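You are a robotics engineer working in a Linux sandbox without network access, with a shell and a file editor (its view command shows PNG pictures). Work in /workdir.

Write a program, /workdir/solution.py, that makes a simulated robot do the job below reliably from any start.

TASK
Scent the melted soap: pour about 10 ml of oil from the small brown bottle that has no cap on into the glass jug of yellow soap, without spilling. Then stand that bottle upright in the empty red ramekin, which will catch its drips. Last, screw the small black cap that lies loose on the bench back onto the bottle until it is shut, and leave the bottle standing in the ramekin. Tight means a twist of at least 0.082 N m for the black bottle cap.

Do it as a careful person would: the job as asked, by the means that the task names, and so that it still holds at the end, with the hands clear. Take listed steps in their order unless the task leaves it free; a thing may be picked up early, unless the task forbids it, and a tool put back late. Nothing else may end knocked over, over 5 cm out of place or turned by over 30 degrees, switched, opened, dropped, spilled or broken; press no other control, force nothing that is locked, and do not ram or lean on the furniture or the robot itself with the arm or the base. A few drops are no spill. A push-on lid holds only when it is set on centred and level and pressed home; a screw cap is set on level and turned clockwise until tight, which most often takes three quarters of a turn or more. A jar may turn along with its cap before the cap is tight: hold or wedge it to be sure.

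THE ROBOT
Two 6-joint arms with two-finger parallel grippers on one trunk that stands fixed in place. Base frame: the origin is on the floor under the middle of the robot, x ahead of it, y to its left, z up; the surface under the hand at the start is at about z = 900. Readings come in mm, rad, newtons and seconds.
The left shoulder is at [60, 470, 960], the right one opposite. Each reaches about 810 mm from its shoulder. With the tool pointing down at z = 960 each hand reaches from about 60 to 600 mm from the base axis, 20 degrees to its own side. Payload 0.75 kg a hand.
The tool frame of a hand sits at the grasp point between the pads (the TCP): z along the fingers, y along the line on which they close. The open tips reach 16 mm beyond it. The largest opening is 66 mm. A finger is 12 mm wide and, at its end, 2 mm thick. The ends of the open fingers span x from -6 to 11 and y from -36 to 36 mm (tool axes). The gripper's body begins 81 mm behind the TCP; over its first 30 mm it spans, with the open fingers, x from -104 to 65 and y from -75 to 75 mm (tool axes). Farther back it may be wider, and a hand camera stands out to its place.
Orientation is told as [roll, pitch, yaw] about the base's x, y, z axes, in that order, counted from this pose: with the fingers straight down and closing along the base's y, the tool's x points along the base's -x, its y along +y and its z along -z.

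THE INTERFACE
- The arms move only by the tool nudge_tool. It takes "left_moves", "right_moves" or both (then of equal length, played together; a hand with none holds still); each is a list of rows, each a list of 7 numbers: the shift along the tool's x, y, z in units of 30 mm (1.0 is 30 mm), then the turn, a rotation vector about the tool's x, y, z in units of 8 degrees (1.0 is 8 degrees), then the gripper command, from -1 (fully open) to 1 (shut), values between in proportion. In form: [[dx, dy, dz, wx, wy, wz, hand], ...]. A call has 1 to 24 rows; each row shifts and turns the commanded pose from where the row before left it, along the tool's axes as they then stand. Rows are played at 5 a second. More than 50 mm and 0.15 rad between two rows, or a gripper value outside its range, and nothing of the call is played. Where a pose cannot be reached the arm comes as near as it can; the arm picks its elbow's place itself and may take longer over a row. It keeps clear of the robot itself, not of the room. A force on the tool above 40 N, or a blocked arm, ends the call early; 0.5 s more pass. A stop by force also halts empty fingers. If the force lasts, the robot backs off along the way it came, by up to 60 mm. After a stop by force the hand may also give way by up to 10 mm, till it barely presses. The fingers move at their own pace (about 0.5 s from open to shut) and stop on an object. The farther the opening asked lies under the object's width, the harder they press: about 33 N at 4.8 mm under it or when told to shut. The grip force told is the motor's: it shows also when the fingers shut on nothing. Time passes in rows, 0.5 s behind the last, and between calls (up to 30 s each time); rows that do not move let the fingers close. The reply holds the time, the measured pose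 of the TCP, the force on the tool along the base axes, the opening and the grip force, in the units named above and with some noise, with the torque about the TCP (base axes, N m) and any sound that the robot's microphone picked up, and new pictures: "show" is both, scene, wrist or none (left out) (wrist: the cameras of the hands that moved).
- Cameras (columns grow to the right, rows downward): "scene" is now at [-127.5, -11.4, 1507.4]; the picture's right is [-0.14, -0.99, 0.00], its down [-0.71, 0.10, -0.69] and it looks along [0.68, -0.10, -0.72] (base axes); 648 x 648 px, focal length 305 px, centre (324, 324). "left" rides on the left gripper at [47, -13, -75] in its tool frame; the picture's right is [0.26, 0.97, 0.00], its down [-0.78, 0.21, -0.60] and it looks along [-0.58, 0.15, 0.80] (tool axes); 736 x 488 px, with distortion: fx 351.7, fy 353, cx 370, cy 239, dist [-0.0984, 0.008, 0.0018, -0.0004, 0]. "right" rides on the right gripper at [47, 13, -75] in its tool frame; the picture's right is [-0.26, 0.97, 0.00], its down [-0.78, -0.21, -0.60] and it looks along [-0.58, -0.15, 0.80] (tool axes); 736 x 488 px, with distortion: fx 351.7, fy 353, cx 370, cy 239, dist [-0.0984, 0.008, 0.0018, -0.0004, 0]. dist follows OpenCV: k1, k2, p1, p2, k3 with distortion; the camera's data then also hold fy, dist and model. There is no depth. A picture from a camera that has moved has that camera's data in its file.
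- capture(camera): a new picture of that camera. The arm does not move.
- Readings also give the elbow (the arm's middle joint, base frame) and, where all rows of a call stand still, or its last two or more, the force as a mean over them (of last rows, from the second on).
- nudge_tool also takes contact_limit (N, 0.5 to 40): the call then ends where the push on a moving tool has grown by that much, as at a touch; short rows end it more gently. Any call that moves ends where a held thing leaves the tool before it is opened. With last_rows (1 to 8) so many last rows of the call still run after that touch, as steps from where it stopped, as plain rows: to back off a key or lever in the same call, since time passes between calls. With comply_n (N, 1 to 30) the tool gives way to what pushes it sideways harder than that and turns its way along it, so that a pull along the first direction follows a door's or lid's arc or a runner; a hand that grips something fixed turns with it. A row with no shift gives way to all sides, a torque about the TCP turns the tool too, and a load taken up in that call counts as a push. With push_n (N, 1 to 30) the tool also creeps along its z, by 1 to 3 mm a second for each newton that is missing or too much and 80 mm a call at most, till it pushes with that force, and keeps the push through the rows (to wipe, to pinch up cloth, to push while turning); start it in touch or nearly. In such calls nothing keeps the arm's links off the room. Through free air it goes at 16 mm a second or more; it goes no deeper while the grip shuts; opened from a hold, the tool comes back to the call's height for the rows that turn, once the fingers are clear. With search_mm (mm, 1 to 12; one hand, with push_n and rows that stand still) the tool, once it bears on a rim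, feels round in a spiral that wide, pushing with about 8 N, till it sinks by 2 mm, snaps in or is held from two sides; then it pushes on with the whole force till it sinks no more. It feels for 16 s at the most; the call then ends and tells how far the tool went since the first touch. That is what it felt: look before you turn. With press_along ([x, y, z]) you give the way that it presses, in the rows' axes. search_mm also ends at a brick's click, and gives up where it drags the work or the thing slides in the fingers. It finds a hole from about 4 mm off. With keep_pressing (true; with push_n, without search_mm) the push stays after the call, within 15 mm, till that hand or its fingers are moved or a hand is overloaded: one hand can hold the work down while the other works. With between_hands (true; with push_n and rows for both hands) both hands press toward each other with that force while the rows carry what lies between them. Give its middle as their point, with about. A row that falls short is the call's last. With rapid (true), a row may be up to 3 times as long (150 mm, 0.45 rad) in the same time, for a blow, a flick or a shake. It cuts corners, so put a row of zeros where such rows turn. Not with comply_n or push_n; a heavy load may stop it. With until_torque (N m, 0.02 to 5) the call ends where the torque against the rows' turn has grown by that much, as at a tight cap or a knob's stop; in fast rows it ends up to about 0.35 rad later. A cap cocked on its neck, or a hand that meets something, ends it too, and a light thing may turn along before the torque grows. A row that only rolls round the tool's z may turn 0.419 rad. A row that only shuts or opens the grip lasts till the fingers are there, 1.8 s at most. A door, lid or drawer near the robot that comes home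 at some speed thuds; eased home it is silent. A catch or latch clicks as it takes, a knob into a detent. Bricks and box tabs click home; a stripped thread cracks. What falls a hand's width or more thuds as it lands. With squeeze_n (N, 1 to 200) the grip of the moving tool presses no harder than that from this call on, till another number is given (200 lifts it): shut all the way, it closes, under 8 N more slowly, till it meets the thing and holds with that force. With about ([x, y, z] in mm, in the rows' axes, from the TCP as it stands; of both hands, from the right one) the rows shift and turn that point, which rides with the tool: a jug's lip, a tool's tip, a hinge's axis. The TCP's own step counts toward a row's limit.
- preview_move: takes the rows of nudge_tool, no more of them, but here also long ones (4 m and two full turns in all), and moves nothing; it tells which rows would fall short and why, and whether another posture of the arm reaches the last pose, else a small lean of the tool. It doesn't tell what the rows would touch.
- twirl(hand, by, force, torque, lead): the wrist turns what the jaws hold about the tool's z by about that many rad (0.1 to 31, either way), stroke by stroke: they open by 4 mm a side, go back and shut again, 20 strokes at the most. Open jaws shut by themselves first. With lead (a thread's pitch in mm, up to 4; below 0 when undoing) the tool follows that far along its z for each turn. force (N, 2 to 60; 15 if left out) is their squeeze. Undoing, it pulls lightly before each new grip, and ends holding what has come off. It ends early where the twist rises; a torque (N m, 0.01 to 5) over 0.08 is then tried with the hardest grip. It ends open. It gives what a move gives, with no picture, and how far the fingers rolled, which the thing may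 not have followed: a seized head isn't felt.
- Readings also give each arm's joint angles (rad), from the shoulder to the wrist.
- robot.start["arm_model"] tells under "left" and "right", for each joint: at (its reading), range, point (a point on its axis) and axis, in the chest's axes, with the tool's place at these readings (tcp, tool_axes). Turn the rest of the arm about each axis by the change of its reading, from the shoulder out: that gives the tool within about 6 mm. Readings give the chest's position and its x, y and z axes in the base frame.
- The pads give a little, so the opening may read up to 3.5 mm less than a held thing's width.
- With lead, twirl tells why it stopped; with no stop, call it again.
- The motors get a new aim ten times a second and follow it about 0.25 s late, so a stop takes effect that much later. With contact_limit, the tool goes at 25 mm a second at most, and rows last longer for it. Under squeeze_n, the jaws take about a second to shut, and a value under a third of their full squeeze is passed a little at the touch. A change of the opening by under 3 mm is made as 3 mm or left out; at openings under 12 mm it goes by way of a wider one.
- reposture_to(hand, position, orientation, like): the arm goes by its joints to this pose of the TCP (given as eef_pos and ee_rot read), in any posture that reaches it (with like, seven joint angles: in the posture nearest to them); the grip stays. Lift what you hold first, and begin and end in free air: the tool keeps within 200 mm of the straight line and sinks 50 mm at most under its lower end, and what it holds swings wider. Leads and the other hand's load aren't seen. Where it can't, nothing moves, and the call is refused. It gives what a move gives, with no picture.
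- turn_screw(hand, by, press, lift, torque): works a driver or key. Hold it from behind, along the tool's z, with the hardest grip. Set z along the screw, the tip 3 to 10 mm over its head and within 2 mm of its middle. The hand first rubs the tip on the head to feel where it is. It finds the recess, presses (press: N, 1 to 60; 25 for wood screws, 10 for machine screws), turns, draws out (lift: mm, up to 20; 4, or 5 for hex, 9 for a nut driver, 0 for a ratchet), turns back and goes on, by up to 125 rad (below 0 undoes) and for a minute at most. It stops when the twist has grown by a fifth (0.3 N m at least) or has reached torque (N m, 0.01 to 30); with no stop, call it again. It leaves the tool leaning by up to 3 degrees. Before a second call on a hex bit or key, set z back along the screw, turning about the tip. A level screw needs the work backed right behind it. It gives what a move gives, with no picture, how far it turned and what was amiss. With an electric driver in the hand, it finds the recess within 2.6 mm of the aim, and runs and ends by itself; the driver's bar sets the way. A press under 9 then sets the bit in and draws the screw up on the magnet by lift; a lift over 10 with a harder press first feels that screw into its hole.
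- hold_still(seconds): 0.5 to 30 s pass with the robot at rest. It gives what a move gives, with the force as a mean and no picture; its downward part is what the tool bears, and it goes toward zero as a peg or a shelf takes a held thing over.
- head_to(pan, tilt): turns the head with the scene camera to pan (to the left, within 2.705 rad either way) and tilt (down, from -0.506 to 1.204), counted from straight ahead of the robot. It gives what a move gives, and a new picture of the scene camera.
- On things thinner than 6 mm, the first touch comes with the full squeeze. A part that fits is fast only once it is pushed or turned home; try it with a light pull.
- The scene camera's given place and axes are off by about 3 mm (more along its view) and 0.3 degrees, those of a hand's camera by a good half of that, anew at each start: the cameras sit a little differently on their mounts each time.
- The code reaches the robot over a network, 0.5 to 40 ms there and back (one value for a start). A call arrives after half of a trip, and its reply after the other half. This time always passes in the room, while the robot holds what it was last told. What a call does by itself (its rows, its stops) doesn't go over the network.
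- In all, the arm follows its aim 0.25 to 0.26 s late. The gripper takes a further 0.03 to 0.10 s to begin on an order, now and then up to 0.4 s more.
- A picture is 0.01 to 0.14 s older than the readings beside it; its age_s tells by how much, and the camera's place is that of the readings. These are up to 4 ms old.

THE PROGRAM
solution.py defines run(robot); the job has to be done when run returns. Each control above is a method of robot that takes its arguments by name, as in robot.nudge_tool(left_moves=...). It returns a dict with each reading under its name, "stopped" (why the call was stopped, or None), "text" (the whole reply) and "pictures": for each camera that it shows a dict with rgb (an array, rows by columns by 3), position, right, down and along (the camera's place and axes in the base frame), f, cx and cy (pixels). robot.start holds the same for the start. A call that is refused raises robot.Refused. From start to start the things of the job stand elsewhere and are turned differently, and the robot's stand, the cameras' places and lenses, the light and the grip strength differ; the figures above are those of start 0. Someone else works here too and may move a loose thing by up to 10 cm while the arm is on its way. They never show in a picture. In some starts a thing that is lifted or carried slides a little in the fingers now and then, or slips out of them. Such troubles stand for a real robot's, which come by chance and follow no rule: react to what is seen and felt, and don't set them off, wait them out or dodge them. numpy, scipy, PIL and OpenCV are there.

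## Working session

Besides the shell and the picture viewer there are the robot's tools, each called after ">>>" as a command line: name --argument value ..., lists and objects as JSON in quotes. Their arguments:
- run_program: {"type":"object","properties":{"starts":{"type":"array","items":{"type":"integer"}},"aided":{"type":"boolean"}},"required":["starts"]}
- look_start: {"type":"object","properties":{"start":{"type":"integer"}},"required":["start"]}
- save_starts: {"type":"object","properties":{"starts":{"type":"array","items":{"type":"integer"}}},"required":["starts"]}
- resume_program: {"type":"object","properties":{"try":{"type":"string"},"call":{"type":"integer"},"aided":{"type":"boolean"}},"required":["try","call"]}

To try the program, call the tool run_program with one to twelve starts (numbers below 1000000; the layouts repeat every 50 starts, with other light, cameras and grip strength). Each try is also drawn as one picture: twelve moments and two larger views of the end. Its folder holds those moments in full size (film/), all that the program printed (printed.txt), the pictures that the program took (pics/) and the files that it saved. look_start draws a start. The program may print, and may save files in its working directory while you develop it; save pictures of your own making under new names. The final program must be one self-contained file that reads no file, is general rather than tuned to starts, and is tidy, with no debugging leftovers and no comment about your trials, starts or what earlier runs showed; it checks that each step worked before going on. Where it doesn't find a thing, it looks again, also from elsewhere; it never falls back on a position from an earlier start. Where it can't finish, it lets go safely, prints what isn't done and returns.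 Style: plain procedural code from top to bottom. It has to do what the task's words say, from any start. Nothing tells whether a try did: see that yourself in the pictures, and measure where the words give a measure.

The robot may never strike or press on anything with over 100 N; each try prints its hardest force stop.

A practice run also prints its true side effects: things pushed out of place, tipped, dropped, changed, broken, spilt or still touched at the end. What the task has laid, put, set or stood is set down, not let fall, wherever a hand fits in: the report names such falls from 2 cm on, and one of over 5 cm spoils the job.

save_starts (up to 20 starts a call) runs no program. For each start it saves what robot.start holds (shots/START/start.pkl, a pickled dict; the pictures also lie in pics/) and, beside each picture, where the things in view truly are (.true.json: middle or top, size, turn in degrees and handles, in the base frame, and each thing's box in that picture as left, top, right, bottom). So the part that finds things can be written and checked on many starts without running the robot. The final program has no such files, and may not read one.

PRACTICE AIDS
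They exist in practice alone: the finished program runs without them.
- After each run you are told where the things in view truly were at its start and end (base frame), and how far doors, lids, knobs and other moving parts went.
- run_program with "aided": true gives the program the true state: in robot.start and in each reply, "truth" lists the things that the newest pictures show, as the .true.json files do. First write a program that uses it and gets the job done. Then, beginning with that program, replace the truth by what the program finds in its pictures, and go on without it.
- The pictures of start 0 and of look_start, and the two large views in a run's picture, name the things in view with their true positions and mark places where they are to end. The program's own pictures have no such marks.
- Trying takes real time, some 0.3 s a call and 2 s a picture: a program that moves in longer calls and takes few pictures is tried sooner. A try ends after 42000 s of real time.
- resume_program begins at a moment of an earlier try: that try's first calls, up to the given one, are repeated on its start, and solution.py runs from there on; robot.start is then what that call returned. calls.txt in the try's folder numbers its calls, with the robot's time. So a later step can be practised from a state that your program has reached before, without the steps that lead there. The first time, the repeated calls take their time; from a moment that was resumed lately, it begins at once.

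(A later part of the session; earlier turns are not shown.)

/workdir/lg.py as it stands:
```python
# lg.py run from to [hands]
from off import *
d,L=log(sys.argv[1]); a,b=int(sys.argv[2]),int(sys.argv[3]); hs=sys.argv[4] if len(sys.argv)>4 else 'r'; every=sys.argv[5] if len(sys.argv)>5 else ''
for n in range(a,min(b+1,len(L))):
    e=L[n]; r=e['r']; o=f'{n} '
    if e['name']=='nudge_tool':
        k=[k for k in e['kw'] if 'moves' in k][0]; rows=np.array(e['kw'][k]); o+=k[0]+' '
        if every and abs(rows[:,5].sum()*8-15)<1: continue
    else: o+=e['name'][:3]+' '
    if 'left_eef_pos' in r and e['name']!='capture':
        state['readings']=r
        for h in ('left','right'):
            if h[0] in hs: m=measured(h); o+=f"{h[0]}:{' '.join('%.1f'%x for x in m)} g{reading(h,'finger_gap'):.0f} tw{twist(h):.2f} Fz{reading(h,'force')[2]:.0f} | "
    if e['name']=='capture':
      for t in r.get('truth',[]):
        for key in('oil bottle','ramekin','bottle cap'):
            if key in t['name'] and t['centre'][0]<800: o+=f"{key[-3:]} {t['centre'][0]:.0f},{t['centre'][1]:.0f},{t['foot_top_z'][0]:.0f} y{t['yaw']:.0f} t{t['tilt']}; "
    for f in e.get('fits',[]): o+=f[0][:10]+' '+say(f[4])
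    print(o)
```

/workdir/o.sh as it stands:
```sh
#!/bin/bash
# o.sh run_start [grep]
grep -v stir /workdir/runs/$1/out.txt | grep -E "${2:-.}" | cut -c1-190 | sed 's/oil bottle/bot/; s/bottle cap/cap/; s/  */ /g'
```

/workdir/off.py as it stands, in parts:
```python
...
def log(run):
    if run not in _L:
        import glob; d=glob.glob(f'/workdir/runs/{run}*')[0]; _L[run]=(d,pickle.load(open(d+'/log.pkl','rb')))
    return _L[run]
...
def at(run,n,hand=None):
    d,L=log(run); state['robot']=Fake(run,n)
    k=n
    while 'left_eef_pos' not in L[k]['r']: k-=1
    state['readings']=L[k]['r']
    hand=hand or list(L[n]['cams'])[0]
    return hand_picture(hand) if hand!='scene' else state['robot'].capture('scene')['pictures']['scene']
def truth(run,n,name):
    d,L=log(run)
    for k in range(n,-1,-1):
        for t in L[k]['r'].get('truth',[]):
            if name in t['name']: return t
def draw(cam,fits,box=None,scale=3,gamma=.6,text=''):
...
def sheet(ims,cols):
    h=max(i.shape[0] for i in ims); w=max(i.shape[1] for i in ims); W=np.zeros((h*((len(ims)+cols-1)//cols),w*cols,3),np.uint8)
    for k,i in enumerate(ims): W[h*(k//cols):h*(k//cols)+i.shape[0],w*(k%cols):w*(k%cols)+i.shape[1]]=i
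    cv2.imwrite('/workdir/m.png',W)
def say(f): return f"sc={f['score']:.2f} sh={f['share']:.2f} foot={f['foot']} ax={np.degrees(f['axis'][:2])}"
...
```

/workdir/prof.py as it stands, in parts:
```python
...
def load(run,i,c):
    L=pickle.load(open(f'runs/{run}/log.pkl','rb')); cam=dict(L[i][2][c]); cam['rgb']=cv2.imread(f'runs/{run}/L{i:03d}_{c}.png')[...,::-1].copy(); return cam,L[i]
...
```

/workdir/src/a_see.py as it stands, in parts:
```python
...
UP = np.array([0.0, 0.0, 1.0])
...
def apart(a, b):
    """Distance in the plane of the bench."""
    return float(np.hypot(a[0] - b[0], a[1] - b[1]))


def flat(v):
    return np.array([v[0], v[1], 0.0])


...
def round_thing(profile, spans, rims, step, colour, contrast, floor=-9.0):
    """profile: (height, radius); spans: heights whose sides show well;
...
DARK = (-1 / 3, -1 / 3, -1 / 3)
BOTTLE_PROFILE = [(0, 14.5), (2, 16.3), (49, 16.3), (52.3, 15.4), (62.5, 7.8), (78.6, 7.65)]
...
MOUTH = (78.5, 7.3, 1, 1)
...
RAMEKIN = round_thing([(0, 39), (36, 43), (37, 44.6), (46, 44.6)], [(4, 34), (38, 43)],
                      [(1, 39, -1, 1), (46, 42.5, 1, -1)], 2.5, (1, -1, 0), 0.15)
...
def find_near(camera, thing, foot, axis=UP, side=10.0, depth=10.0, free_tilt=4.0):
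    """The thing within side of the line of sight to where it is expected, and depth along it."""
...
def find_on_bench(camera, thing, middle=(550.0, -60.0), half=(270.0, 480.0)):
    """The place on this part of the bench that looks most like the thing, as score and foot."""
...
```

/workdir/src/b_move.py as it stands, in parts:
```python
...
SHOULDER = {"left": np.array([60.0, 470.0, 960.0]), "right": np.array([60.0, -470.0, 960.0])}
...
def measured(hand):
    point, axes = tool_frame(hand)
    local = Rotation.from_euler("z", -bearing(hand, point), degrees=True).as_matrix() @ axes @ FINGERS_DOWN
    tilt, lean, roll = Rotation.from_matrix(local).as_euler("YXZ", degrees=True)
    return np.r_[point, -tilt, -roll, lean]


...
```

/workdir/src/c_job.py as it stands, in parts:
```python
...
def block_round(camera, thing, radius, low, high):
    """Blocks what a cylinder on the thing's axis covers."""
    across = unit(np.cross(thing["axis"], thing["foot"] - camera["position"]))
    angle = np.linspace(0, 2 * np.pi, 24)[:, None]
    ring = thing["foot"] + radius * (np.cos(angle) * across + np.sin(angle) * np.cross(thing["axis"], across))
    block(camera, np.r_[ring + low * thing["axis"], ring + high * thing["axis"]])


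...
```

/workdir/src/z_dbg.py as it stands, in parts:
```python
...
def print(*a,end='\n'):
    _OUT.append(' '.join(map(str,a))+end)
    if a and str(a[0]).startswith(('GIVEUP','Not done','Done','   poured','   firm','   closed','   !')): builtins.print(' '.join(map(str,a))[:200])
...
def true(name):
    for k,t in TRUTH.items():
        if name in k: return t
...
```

View /workdir/m.png

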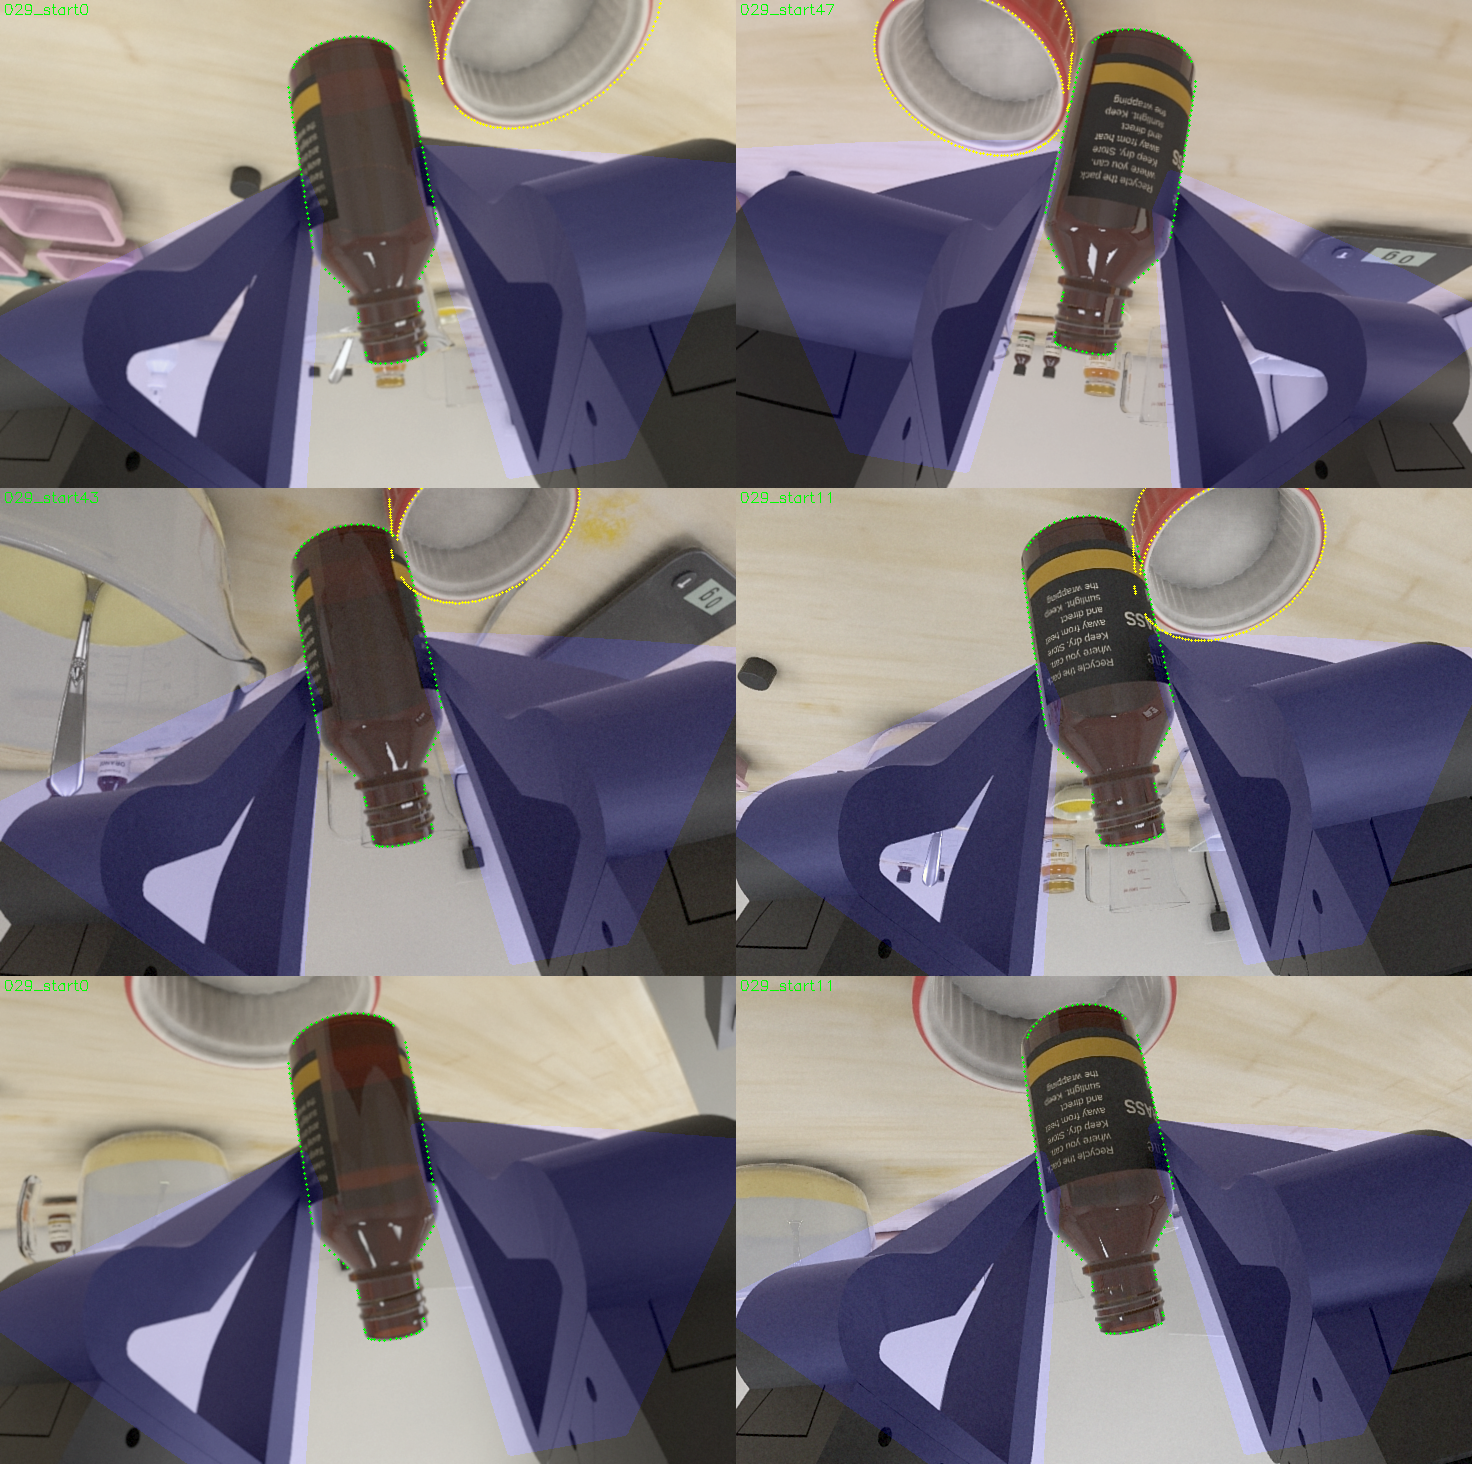

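```bash
cd /workdir && python - <<'E'
import json,glob,numpy as np
for key in ('ramekin','oil bottle','bottle cap','jug'):
    S=[]
    for s in range(50):
        f=glob.glob(f'shots/{s}/pics/*scene*.true.json')[0]; J=json.load(open(f))
        J=J if isinstance(J,list) else J.get('truth',J.get('things'))
        for t in J:
            if key in t['name'] and t['centre'][0]<830: S.append(tuple(t['size']))
    from collections import Counter
    print(key,Counter(S).most_common(8))
from off import *
for run,n,k in (('029_start0',42,45),('029_start11',23,40),('029_start47',36,None),('029_start43',21,None)):
    cam=at(run,n); d,L=log(run); h=list(L[n]['cams'])[0]
    print(run,'cam',np.array(cam['position']),measured(h),cam['f'],cam['dist'])
    b=truth(run,n,'oil bottle'); print(b)
    f=L[n+1]['fits'][0][4]; print(' read centre',f['foot']+39.3*f['axis'],'off',f['foot']+39.3*f['axis']-b['centre'])
    r=truth(run,n,'ramekin'); f=L[n+1]['fits'][1][4]; print(' ram',r['centre'],f['foot']+23*f['axis'])
    if k:
        b=truth(run,k,'oil bottle'); f=L[k]['fits'][0][4]; print(' hover off',f['foot']+39.3*f['axis']-b['centre'])
E
```

```text
ramekin [((90.0, 88.0, 46.0), 50)]
oil bottle [((33.0, 33.0, 79.0), 50)]
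bottle cap [((22.0, 22.0, 16.0), 41)]
jug [((220.0, 159.0, 109.0), 50)]
029_start0 cam [ 312.6 -199.8 1082.3] [ 376.2 -167.7 1028.6   21.1    8.1   -0.6] 351.7 [-0.1  0.   0.  -0.   0. ]
{'name': 'lemongrass oil bottle', 'centre': [381.0, -157.0, 1026.0], 'size': [33.0, 33.0, 79.0], 'yaw': 106.0, 'tilt': 24, 'foot_top_z': [981.0, 1071.0]}
 read centre [ 376.4 -165.6 1024.2] off [-4.6 -8.6 -1.8]
 ram [357.0, -83.0, 923.0] [339.1 -92.2 934.1]
 hover off [  9.  -15.9  -3.4]
029_start11 cam [ 363.1 -243.1 1092.8] [ 429.6 -212.7 1041.3   22.7   -0.3    0.1] 351.7 [-0.1  0.   0.  -0.   0. ]
{'name': 'lemongrass oil bottle', 'centre': [430.0, -215.0, 1035.0], 'size': [33.0, 33.0, 79.0], 'yaw': -150.0, 'tilt': 24, 'foot_top_z': [991.0, 1078.0]}
 read centre [ 427.9 -212.3 1036.2] off [-2.1  2.7  1.2]
 ram [431.0, -142.0, 923.0] [ 427.9 -141.   933. ]
 hover off [-1.2  0.   3.5]
029_start47 cam [ 319.2  367.7 1082.7] [ 389.4  360.2 1028.    20.9   -2.4   -0.4] 351.7 [-0.1  0.   0.  -0.   0. ]
{'name': 'lemongrass oil bottle', 'centre': [387.0, 359.0, 1024.0], 'size': [33.0, 33.0, 79.0], 'yaw': 157.0, 'tilt': 25, 'foot_top_z': [981.0, 1068.0]}
 read centre [ 389.5  359.9 1022.7] off [ 2.5  0.9 -1.3]
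 ram [407.0, 286.0, 923.0] [406.3 287.  924.6]
029_start43 cam [ 525.7 -168.8 1089.1] [ 598.8 -141.2 1045.8   29.     1.2    0. ] 351.7 [-0.1  0.   0.  -0.   0. ]
{'name': 'lemongrass oil bottle', 'centre': [600.0, -138.0, 1040.0], 'size': [33.0, 33.0, 79.0], 'yaw': 112.0, 'tilt': 17, 'foot_top_z': [996.0, 1083.0]}
 read centre [ 599.9 -137.8 1040.8] off [-0.1  0.2  0.8]
 ram [606.0, -67.0, 923.0] [604.1 -66.4 925.4]
```

```bash
cd /workdir && cat > t5.py <<'E'
from off import *
import glob
R2=round_thing(RAMEKIN['profile'],[(4,34),(38,43)],[(1,39,-1,1),(45.3,44.6,1,1)],2.0,(0.3,-1.3,1.0),0.09)
ims=[]
for run in ('029_start0','029_start11','028_start0','028_start11','028_start43','028_start47','029_start43','029_start47'):
    d,L=log(run); c=0
    for n,e in enumerate(L):
        if e['name']!='capture' or 'scene' in e['cams']: continue
        fs=[f for f in e.get('fits',[]) if f[0]=='BOTTLE']
        if not fs: continue
        b=truth(run,n,'oil bottle'); r=truth(run,n,'ramekin')
        if apart(b['centre'],r['centre'])>110 or b['centre'][2]<990: continue
        c+=1
        if c>2: break
        cam=at(run,n); f=fs[0][4]; block_round(cam,f,17.5,0,79)
        off=f['foot']+39.3*f['axis']-b['centre']
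        exp=np.array(r['centre'])-[0,0,23]+off
        g=find_near(cam,R2,exp+[10,-10,0],UP,30,24,2)
        print(run,n,say(g),'err',g['foot']+46*g['axis']-exp-[0,0,46])
        ims.append(draw(cam,[(R2,g)],(100,0,700,200),1,.7,f'{run}:{n}'))
sheet(ims,3)
E
python t5.py
```

```text
029_start0 43 sc=0.81 sh=0.86 foot=[337.  -95.4 913.5] ax=[ 0.2 -0.9] err [-15.3  -4.5  15.2]
029_start0 45 sc=0.47 sh=0.58 foot=[357.1 -99.2 893.9] ax=[ 0.1 -0.7] err [-8.8 -0.9 -2.7]
029_start11 24 sc=0.52 sh=0.59 foot=[ 427.5 -141.   909.3] ax=[ 0.5 -0.1] err [-0.9 -1.8  8.1]
029_start11 31 sc=0.52 sh=0.58 foot=[ 427.5 -140.9  909.3] ax=[ 0.4 -0.1] err [-0.8 -1.9  8.2]
028_start0 114 sc=0.50 sh=0.51 foot=[353.4 -70.3 893.4] ax=[ 0.1 -0.2] err [-6.2 11.2 -5.5]
028_start11 92 sc=0.45 sh=0.40 foot=[ 433.4 -128.1  895.1] ax=[-0.1 -0.3] err [ 4.6 10.6 -5.8]
028_start43 99 sc=0.70 sh=0.54 foot=[600.9 -66.4 897.3] ax=[ 0.3 -0.3] err [-3.9  0.6 -3.5]
028_start47 22 sc=0.07 sh=0.04 foot=[452.9 257.5 887.3] ax=[0. 0.] err [ 42.6 -31.6  -9.1]
028_start47 90 sc=0.05 sh=0.00 foot=[429.5 280.1 918.9] ax=[0. 0.] err [19.4 -8.8 22.2]
029_start43 22 sc=0.65 sh=0.71 foot=[604.2 -65.8 901.2] ax=[0.  0.1] err [-1.7  1.1  0.4]
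029_start43 29 sc=0.57 sh=0.65 foot=[603.6 -66.7 901.8] ax=[ 0.1 -0. ] err [-2.4  0.7  0.5]
029_start47 37 sc=0.49 sh=0.53 foot=[403.9 289.8 904. ] ax=[0.5 0.2] err [-5.2  3.   5.3]
029_start47 44 sc=0.42 sh=0.48 foot=[419.2 268.3 879.8] ax=[-0.4 -0.1] err [  9.3 -19.1 -18.5]
```

View /workdir/m.png

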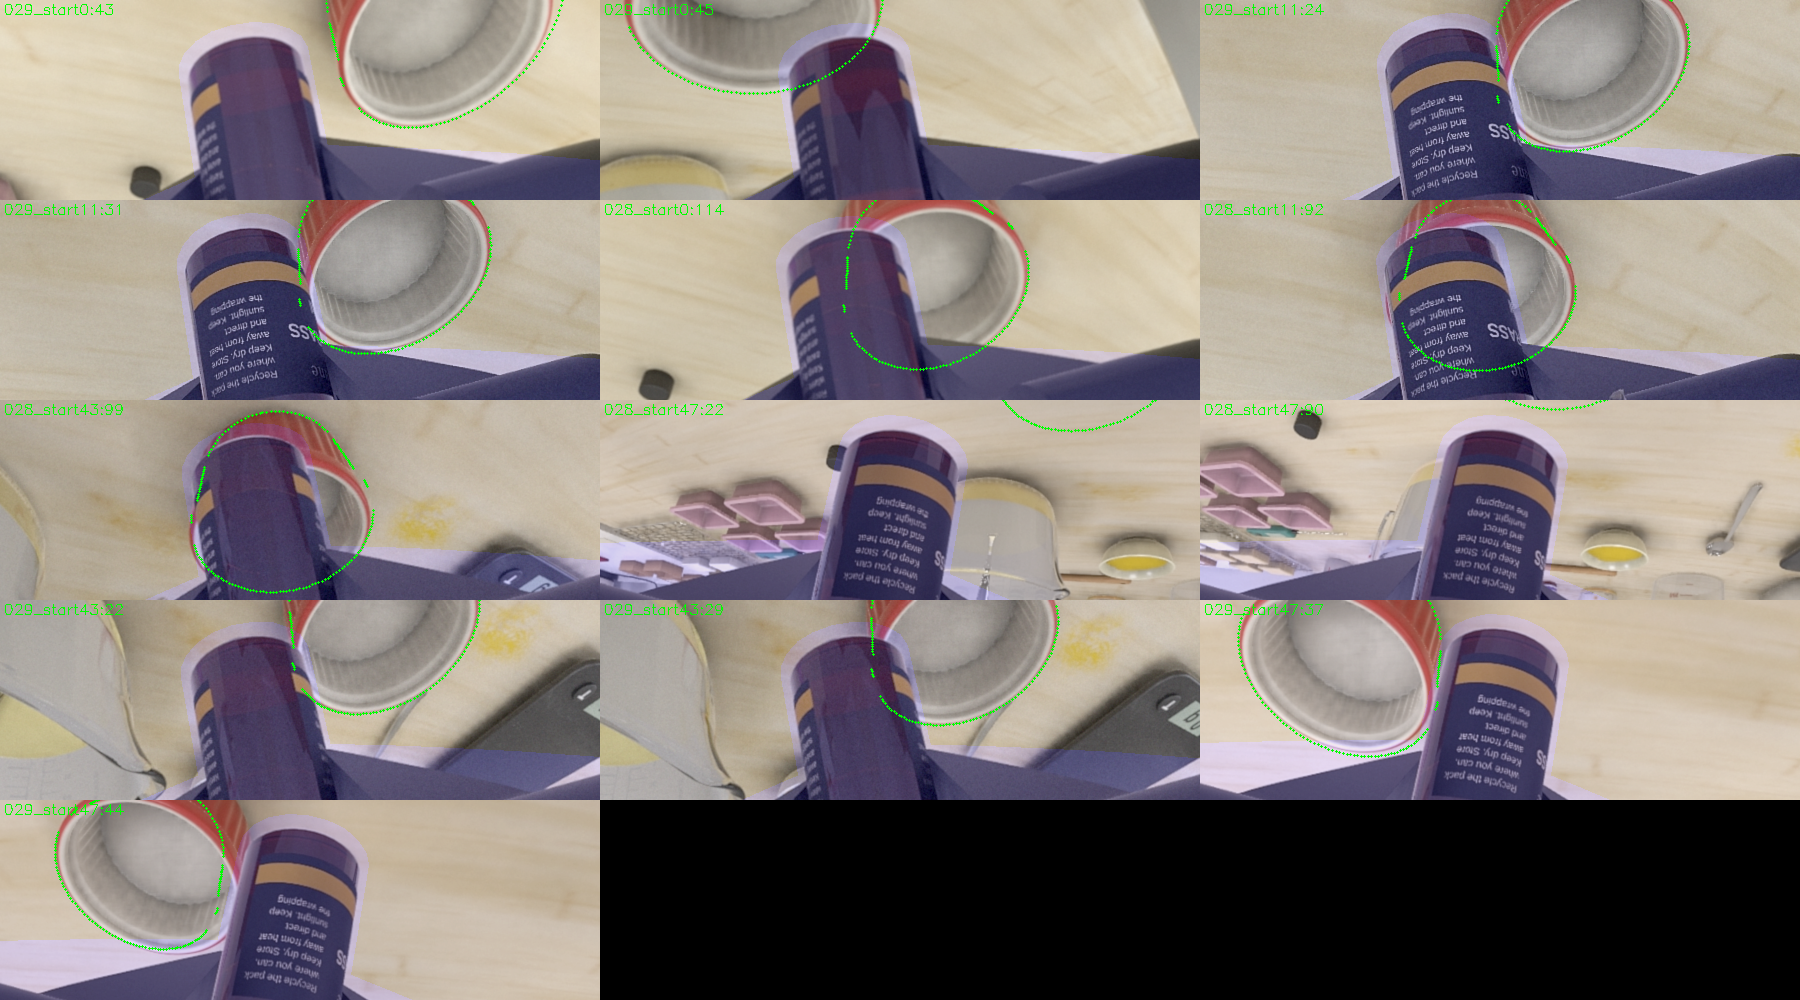

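```bash
cd /workdir && cat > t5.py <<'E'
from off import *
import glob
ims=[]
for col,con in (((1,-1.6,.6),.1),((1,-2,1),.1),((1,-1,0),.1)):
  R2=round_thing(RAMEKIN['profile'],[(43,43.5)],[(45,44.6,0,1)],2.0,col,con)
  print(col)
  for run in ('029_start0','029_start11','028_start0','028_start11','028_start43','028_start47'):
    d,L=log(run); c=0
    for n,e in enumerate(L):
        if e['name']!='capture' or 'scene' in e['cams']: continue
        fs=[f for f in e.get('fits',[]) if f[0]=='BOTTLE']
        if not fs: continue
        b=truth(run,n,'oil bottle'); r=truth(run,n,'ramekin')
        if apart(b['centre'],r['centre'])>50 or b['centre'][2]<990: continue
        cam=at(run,n); f=fs[0][4]; block_round(cam,f,17.5,0,79)
        off=f['foot']+39.3*f['axis']-b['centre']
        exp=np.array(r['centre'])-[0,0,23]+off
        g=find_near(cam,R2,exp+[10,-10,0],f['axis'],30,16,2)
        print(run,n,say(g),'err',g['foot']+46*g['axis']-exp-[0,0,46]+ (b['centre'][2]-946)*flat(f['axis']))
        if col[1]==-1.6: ims.append(draw(cam,[(R2,g)],(100,0,700,200),1,.7,f'{run}:{n}'))
sheet(ims,3)
E
python t5.py
```

```text
(1, -1.6, 0.6)
029_start0 45 sc=0.49 sh=0.73 foot=[357.6 -97.1 895.1] ax=[ 4.2 -1.9] err [ 1.1 -0.6 -1.7]
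029_start11 40 sc=0.58 sh=0.81 foot=[ 432.6 -139.6  905.4] ax=[-0.9 -1.1] err [2.1 1.4 1.9]
028_start0 114 sc=0.25 sh=0.19 foot=[359.1 -64.  888.8] ax=[21.5 16.2] err [ 44.9  51.9 -15.5]
028_start11 92 sc=0.32 sh=0.28 foot=[ 413.5 -152.8  898.8] ax=[15.7 14.2] err [19.8 18.2 -5.4]
028_start43 99 sc=0.32 sh=0.33 foot=[584.  -81.9 890.2] ax=[21.3 13.6] err [ 22.7  13.5 -15.3]
028_start47 90 sc=0.02 sh=0.00 foot=[452.2 273.8 896.5] ax=[1.2 0. ] err [ 46.  -15.1  -0.2]
028_start47 92 sc=0.24 sh=0.18 foot=[412.9 279.1 883.7] ax=[22.  -9.9] err [ 51.3 -30.2 -18.7]
(1, -2, 1)
029_start0 45 sc=0.58 sh=0.73 foot=[357.5 -97.2 895. ] ax=[ 4.3 -1.8] err [ 1.1 -0.7 -1.7]
029_start11 40 sc=0.59 sh=0.81 foot=[ 432.6 -139.6  905.4] ax=[-0.9 -1.1] err [2.  1.4 1.9]
028_start0 114 sc=0.28 sh=0.21 foot=[359.2 -64.2 888.9] ax=[21.5 16.2] err [ 45.   51.8 -15.3]
028_start11 92 sc=0.32 sh=0.30 foot=[ 413.2 -153.5  899.3] ax=[15.7 14.2] err [19.5 17.5 -4.8]
028_start43 99 sc=0.33 sh=0.29 foot=[580.7 -85.9 897. ] ax=[21.3 13.6] err [19.5  9.5 -8.5]
028_start47 90 sc=0.04 sh=0.00 foot=[452.2 273.8 896.5] ax=[1.2 0. ] err [ 46.  -15.1  -0.2]
028_start47 92 sc=0.24 sh=0.18 foot=[412.9 279.1 883.7] ax=[22.  -9.9] err [ 51.3 -30.2 -18.7]
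(1, -1, 0)
029_start0 45 sc=0.35 sh=0.57 foot=[357.6 -97.4 894.9] ax=[ 4.1 -1.5] err [ 1.  -0.6 -1.8]
029_start11 40 sc=0.52 sh=0.81 foot=[ 432.7 -139.6  905.4] ax=[-1.  -1.2] err [2.1 1.5 1.9]
028_start0 114 sc=0.19 sh=0.19 foot=[356.3 -69.4 894.2] ax=[21.5 16.2] err [ 42.2  46.5 -10. ]
028_start11 92 sc=0.31 sh=0.26 foot=[ 413.7 -152.4  898.6] ax=[15.7 14.2] err [19.9 18.6 -5.6]
028_start43 99 sc=0.30 sh=0.32 foot=[583.9 -82.  889.9] ax=[21.3 13.6] err [ 22.6  13.5 -15.6]
028_start47 90 sc=0.02 sh=0.00 foot=[450.4 282.9 903.1] ax=[1.2 0. ] err [44.3 -5.9  6.5]
028_start47 92 sc=0.21 sh=0.18 foot=[412.8 279.  883.7] ax=[22.  -9.9] err [ 51.2 -30.2 -18.7]
```

```bash
cd /workdir && ./o.sh 029_start47 | head -18; python lg.py 029_start47 3 14 l; ./o.sh 029_start11 | sed -n '/@101/,$p'
```

```text
 scene#2 JUG 0.87 [667.7 167.9]
 scene#2 BOTTLE 1.00 [471.9 128.7]
 fit#6 BOTTLE sc=0.92 sh=0.90 foot=[464.2 129.2 894.2] d=[-7.7 0.6 -5.8] ax=[ 1.3 -0. ]
 fit#8 BOTTLE sc=0.88 sh=0.84 foot=[465.5 129.3 895.8] d=[1.3 0. 1.7] ax=[ 1. -0.1]
 fit#10 BOTTLE sc=0.92 sh=0.88 foot=[466.1 129.1 897. ] d=[ 0.6 -0.2 1.2] ax=[ 1.4 -0.1]
 fit#12 BOTTLE sc=0.60 sh=0.87 foot=[466.6 128.8 897.5] d=[ 0.5 -0.3 0.5] ax=[ 1.4 -0.1]
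 !miss take_bottle the bottle was lost from sight
 scene#16 JUG 0.87 [667.8 168. ]
 scene#16 BOTTLE 1.00 [472. 128.7]
 fit#20 BOTTLE sc=0.92 sh=0.90 foot=[464.3 129.6 894.2] d=[-7.6 0.9 -5.8] ax=[ 2. -0.5]
 fit#22 BOTTLE sc=0.89 sh=0.89 foot=[465.3 129.5 895.9] d=[ 1. -0.1 1.7] ax=[ 1.7 -0.4]
 fit#24 BOTTLE sc=0.91 sh=0.88 foot=[465.9 129.2 897.1] d=[ 0.6 -0.3 1.2] ax=[ 2. -0.4]
 fit#27 BOTTLE sc=0.63 sh=0.83 foot=[466.3 128.7 897.5] d=[ 0.3 -0.5 0.4] ax=[ 1.8 -0.3]
 fit#30 BOTTLE sc=0.83 sh=0.95 foot=[465.3 131. 908.5] d=[-0.1 0.7 0. ] ax=[ 2.6 -0.8]
KEPT at 33
 scene#34 RAMEKIN 0.92 [415.3 295. ]
KEPT at 34
 scene#34 RAMEKIN 0.92 [415.3 295. ]
3 l l:301.1 472.0 1146.1 14.4 -0.0 -0.8 g66 tw0.04 Fz10 | 
4 l l:388.4 194.1 1055.8 47.6 0.0 -0.2 g66 tw0.06 Fz-3 | 
5 l l:391.1 195.2 1004.2 47.2 -0.2 -0.2 g66 tw0.11 Fz7 | 
6 cap tle 463,123,900 y134 t0; kin 407,286,900 y141 t0; cap 531,38,900 y-93 t0; BOTTLE sc=0.92 sh=0.90 foot=[464.2 129.2 894.2] ax=[ 1.3 -0. ]
7 l l:422.4 163.4 965.7 46.3 -0.8 -0.2 g66 tw-0.08 Fz1 | 
8 cap tle 463,123,900 y134 t0; kin 407,286,900 y141 t0; cap 531,38,900 y-93 t0; BOTTLE sc=0.88 sh=0.84 foot=[465.5 129.3 895.8] ax=[ 1.  -0.1]
9 l l:449.6 146.4 948.5 46.0 -0.8 -0.0 g66 tw0.08 Fz1 | 
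10 cap tle 463,123,900 y134 t0; kin 407,286,900 y141 t0; cap 531,38,900 y-93 t0; BOTTLE sc=0.92 sh=0.88 foot=[466.1 129.1 897. ] ax=[ 1.4 -0.1]
11 l l:464.0 131.1 940.7 46.2 -1.0 -0.1 g66 tw-0.09 Fz-0 | 
12 cap tle 463,123,900 y134 t0; kin 407,286,900 y141 t0; cap 531,38,900 y-93 t0; BOTTLE sc=0.60 sh=0.87 foot=[466.6 128.8 897.5] ax=[ 1.4 -0.1]
13 l l:449.3 142.2 971.2 46.1 -1.1 0.1 g66 tw-0.08 Fz-4 | 
14 l l:411.4 177.8 1064.7 46.2 -0.7 -0.2 g66 tw-0.02 Fz-10 | 
 TRUE bot@101 [ 416. -141. 948.] y-135 t1 z908 ramekin@101 [ 431. -141. 923.] y163 t0 z900 cap@101 [ 485. -311. 908.] y-68 t0 z900
KEPT at 101
 scene#101 CAP 1.00 [ 491.1 -315. ]
 fit#105 CAP sc=0.89 sh=0.95 foot=[ 484.8 -305.2 900.7] d=[-0.1 6. -0.6] ax=[ 0.1 -1.8]
 fit#107 CAP sc=0.86 sh=0.94 foot=[ 484.9 -306.8 899.4] d=[ 0.1 -1.6 -1.3] ax=[ 0. -1.8]
 fit#109 CAP sc=0.78 sh=0.87 foot=[ 484.7 -307.7 899.2] d=[-0.2 -0.9 -0.2] ax=[-0.2 -2.2]
 fit#114 CAP sc=0.80 sh=0.84 foot=[ 484.9 -307.9 899.4] d=[ 0.3 -0.2 0.2] ax=[-0.7 -2.7]
 fit#117 CAP sc=0.72 sh=0.96 foot=[ 486.2 -307.5 912.9] d=[-1.2 0.7 -1.1] ax=[-0.6 -2.2]
 fit#120 CAP sc=0.71 sh=1.00 foot=[ 429.2 -145. 1033.7] d=[-0.5 -0. 0.6] ax=[ 0.4 -1. ]
 fit#121 BOTTLE_FROM_ABOVE sc=0.76 sh=0.87 foot=[ 414.5 -132.4 908.4] d=[-13.7 7.1 1. ] ax=[ 0.6 -1.7]
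 fit#123 BOTTLE_FROM_ABOVE sc=0.69 sh=0.63 foot=[ 414.3 -133.4 905.4] d=[-0.2 -0.9 -3.1] ax=[ 0.7 -1.7]
KEPT at 124
 fit#125 CAP_OPENING sc=1.00 sh=1.00 foot=[ 413.7 -136.9 983.6] d=[ 0.9 0.4 -4.6] ax=[-2.1 -0.4]
 hover [-1.7 -0.8 0. ] 7.3 true [1. 1. 8.7] t1/2 dyaw-11
 fit#130 CAP_OPENING sc=1.00 sh=1.00 foot=[ 412.3 -137.2 983.1] d=[-0.4 0.1 -5.1] ax=[-2.3 -0.4]
 hover [-0.3 -0.4 0. ] 6.9 true [-1. 0. 8.7] t1/2 dyaw-11
 sunk 0 -10.9
 TRUE bot@142 [ 416. -141. 948.] y-135 t1 z908 ramekin@142 [ 431. -141. 923.] y163 t0 z900 cap@142 [ 416. -141. 986.] y-146 t1 z978
KEPT at 142
 regrip 90.0 [ 0.1 -0.6 -1.1] [0.09, 0.07, 0.08, 0.07, 0.07, 0.05]
 TRUE bot@159 [ 417. -141. 948.] y-131 t1 z908 ramekin@159 [ 431. -141. 923.] y163 t0 z900 cap@159 [ 417. -140. 986.] y138 t1 z977
 regrip 180.0 [ 0.4 -1. -2.4] [0.07, 0.05, 0.07, 0.07, 0.06, 0.08]
 TRUE bot@172 [ 417. -142. 948.] y-131 t2 z908 ramekin@172 [ 431. -141. 923.] y163 t0 z900 cap@172 [ 416. -141. 985.] y48 t3 z976
 regrip 270.0 [-0.1 -1.1 -4. ] [0.1, 0.08, 0.1, 0.11, 0.05, 0.03]
 TRUE bot@183 [ 416. -142. 948.] y-131 t3 z908 ramekin@183 [ 431. -141. 923.] y163 t0 z900 cap@183 [ 416. -141. 984.] y-42 t3 z976
 regrip 360.0 [-0.4 -1.3 -3.7] [0.1, 0.06, 0.09, 0.06, 0.09, 0.07]
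 TRUE bot@196 [ 416. -143. 948.] y-132 t3 z908 ramekin@196 [ 431. -141. 923.] y163 t0 z900 cap@196 [ 415. -141. 984.] y-132 t3 z975
 firm 456.0 0.232 0.079
 regrip 456.0 [ 1.2 -0.6 -3.4] [0.08, 0.09, 0.09, 0.14, 0.1, 0.18]
 TRUE bot@213 [ 417. -142. 948.] y-132 t3 z907 ramekin@213 [ 431. -141. 923.] y163 t0 z900 cap@213 [ 416. -140. 983.] y133 t4 z974
 firm 471.0 0.364 0.08
 fit#225 CAP sc=0.53 sh=0.72 foot=[ 416.6 -140.1 966. ] d=[ 2.5 -2.5 2.2] ax=[-3.1 0.2]
 closed [ 3.4 -2.3 -10.3] true [ -1. 2. -12.3] t3/3 dyaw-101
KEPT at 230
 scene#231 RAMEKIN 0.89 [ 434.1 -145.4]
 TRUE bot@231 [ 416. -145. 947.] y-129 t0 z908 ramekin@231 [ 429. -141. 923.] y164 t0 z900 cap@231 [ 416. -145. 982.] y130 t0 z974
```

```bash
cd /workdir && cat > t6.py <<'E'
from off import *
ims=[]
IN=round_thing(BOTTLE_PROFILE,[(24,48),(54,60.5),(66.5,77.3)],[MOUTH],1.5,DARK,0.3)
CP=[(0,14.5),(2,16.3),(49,16.3),(52.3,15.4),(58,11),(82.3,11)]
CAPPED=round_thing(CP,[(24,48),(68,80)],[(82,10.6,1,1)],1.5,DARK,0.3)
for run in ('029_start0','029_start11','028_start0','028_start11','028_start43','028_start47'):
    d,L=log(run); last=None
    for n,e in enumerate(L):
        if e['name']!='capture' or 'scene' not in e['cams']: continue
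        b=truth(run,n,'oil bottle'); r=truth(run,n,'ramekin'); c=truth(run,n,'bottle cap')
        cam=at(run,n)
        if min(apart(measured(h),r['centre']) for h in SHOULDER)<150: continue
        key=(tuple(np.round(np.array(b['centre'])/15)),tuple(np.round(np.array(r['centre'])/15)),c['centre'][2]>950)
        if key==last: continue
        last=key
        s,p=find_on_bench(cam,RAMEKIN,r['centre'],(30,30))
        o=''
        for T in (IN,CAPPED):
            g=find_near(cam,T,p+8*UP,UP,26,0,0.5); o+=f" | {g['score']:.2f} {g['share']:.2f}"
        print(run,n,'in' if apart(b['centre'],r['centre'])<40 else 'out','tilt',b['tilt'],'capped',key[2],f'{s:.2f}',o)
        ims.append(draw(cam,[(T,g)],(35,35),4,.7,f'{run[2:]}:{n}'))
sheet(ims,6)
E
python t6.py
```

```text
029_start0 19 out tilt 5 capped False 0.89  | 0.17 0.38 | 0.16 0.53
029_start0 40 out tilt 5 capped False 0.89  | 0.22 0.60 | 0.24 0.51
029_start0 56 in tilt 63 capped False 0.90  | 0.45 0.58 | 0.36 0.39
029_start11 2 out tilt 0 capped False 0.90  | 0.20 0.48 | 0.22 0.55
029_start11 21 out tilt 2 capped False 0.90  | 0.20 0.48 | 0.20 0.47
029_start11 54 in tilt 0 capped False 0.89  | 0.69 0.95 | 0.72 0.95
029_start11 231 in tilt 0 capped True 0.90  | 0.54 0.71 | 0.77 1.00
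028_start0 1 out tilt 0 capped False 0.89  | 0.17 0.46 | 0.18 0.52
028_start0 18 out tilt 1 capped False 0.90  | 0.17 0.37 | 0.17 0.51
028_start0 20 out tilt 1 capped False 0.88  | 0.18 0.37 | 0.17 0.53
028_start0 24 out tilt 23 capped False 0.89  | 0.17 0.39 | 0.17 0.55
028_start0 79 out tilt 89 capped False 0.90  | 0.17 0.35 | 0.17 0.52
028_start0 84 out tilt 1 capped False 0.88  | 0.16 0.44 | 0.17 0.51
028_start0 108 out tilt 1 capped False 0.93  | 0.20 0.51 | 0.23 0.52
028_start0 128 in tilt 0 capped False 0.89  | 0.61 0.96 | 0.56 0.80
028_start0 175 in tilt 0 capped True 0.90  | 0.63 1.00 | 0.56 0.79
028_start0 192 in tilt 0 capped True 0.90  | 0.57 0.88 | 0.57 0.83
028_start0 229 in tilt 0 capped True 0.90  | 0.53 0.78 | 0.51 0.76
028_start11 2 out tilt 0 capped False 0.90  | 0.21 0.48 | 0.22 0.45
028_start11 19 out tilt 0 capped False 0.90  | 0.21 0.47 | 0.22 0.55
028_start11 25 out tilt 23 capped False 0.89  | 0.20 0.43 | 0.20 0.55
028_start11 85 out tilt 0 capped False 0.89  | 0.20 0.47 | 0.21 0.52
028_start11 89 out tilt 1 capped False 0.90  | 0.20 0.42 | 0.21 0.45
028_start11 106 in tilt 0 capped False 0.89  | 0.70 0.99 | 0.70 0.89
028_start11 157 in tilt 0 capped True 0.89  | 0.67 0.97 | 0.68 0.92
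028_start43 2 out tilt 0 capped False 0.93  | 0.17 0.52 | 0.19 0.43
028_start43 19 out tilt 0 capped False 0.93  | 0.17 0.52 | 0.18 0.24
028_start43 21 out tilt 0 capped False 0.93  | 0.18 0.52 | 0.18 0.24
028_start43 28 out tilt 23 capped False 0.93  | 0.22 0.35 | 0.24 0.40
028_start43 92 out tilt 0 capped False 0.92  | 0.24 0.53 | 0.23 0.56
028_start43 96 out tilt 0 capped False 0.93  | 0.24 0.51 | 0.22 0.55
028_start43 116 in tilt 0 capped False 0.93  | 0.71 0.94 | 0.61 0.84
028_start43 144 in tilt 0 capped False 0.92  | 0.58 0.91 | 0.52 0.69
028_start43 167 in tilt 0 capped True 0.92  | 0.62 0.91 | 0.52 0.69
028_start47 2 out tilt 0 capped False 0.92  | 0.20 0.46 | 0.19 0.57
028_start47 25 out tilt 23 capped False 0.92  | 0.17 0.49 | 0.17 0.55
028_start47 106 in tilt 0 capped False 0.92  | 0.58 0.86 | 0.55 0.80
028_start47 160 in tilt 0 capped False 0.87  | 0.47 0.93 | 0.48 0.83
028_start47 181 in tilt 0 capped True 0.88  | 0.47 0.94 | 0.48 0.76
```

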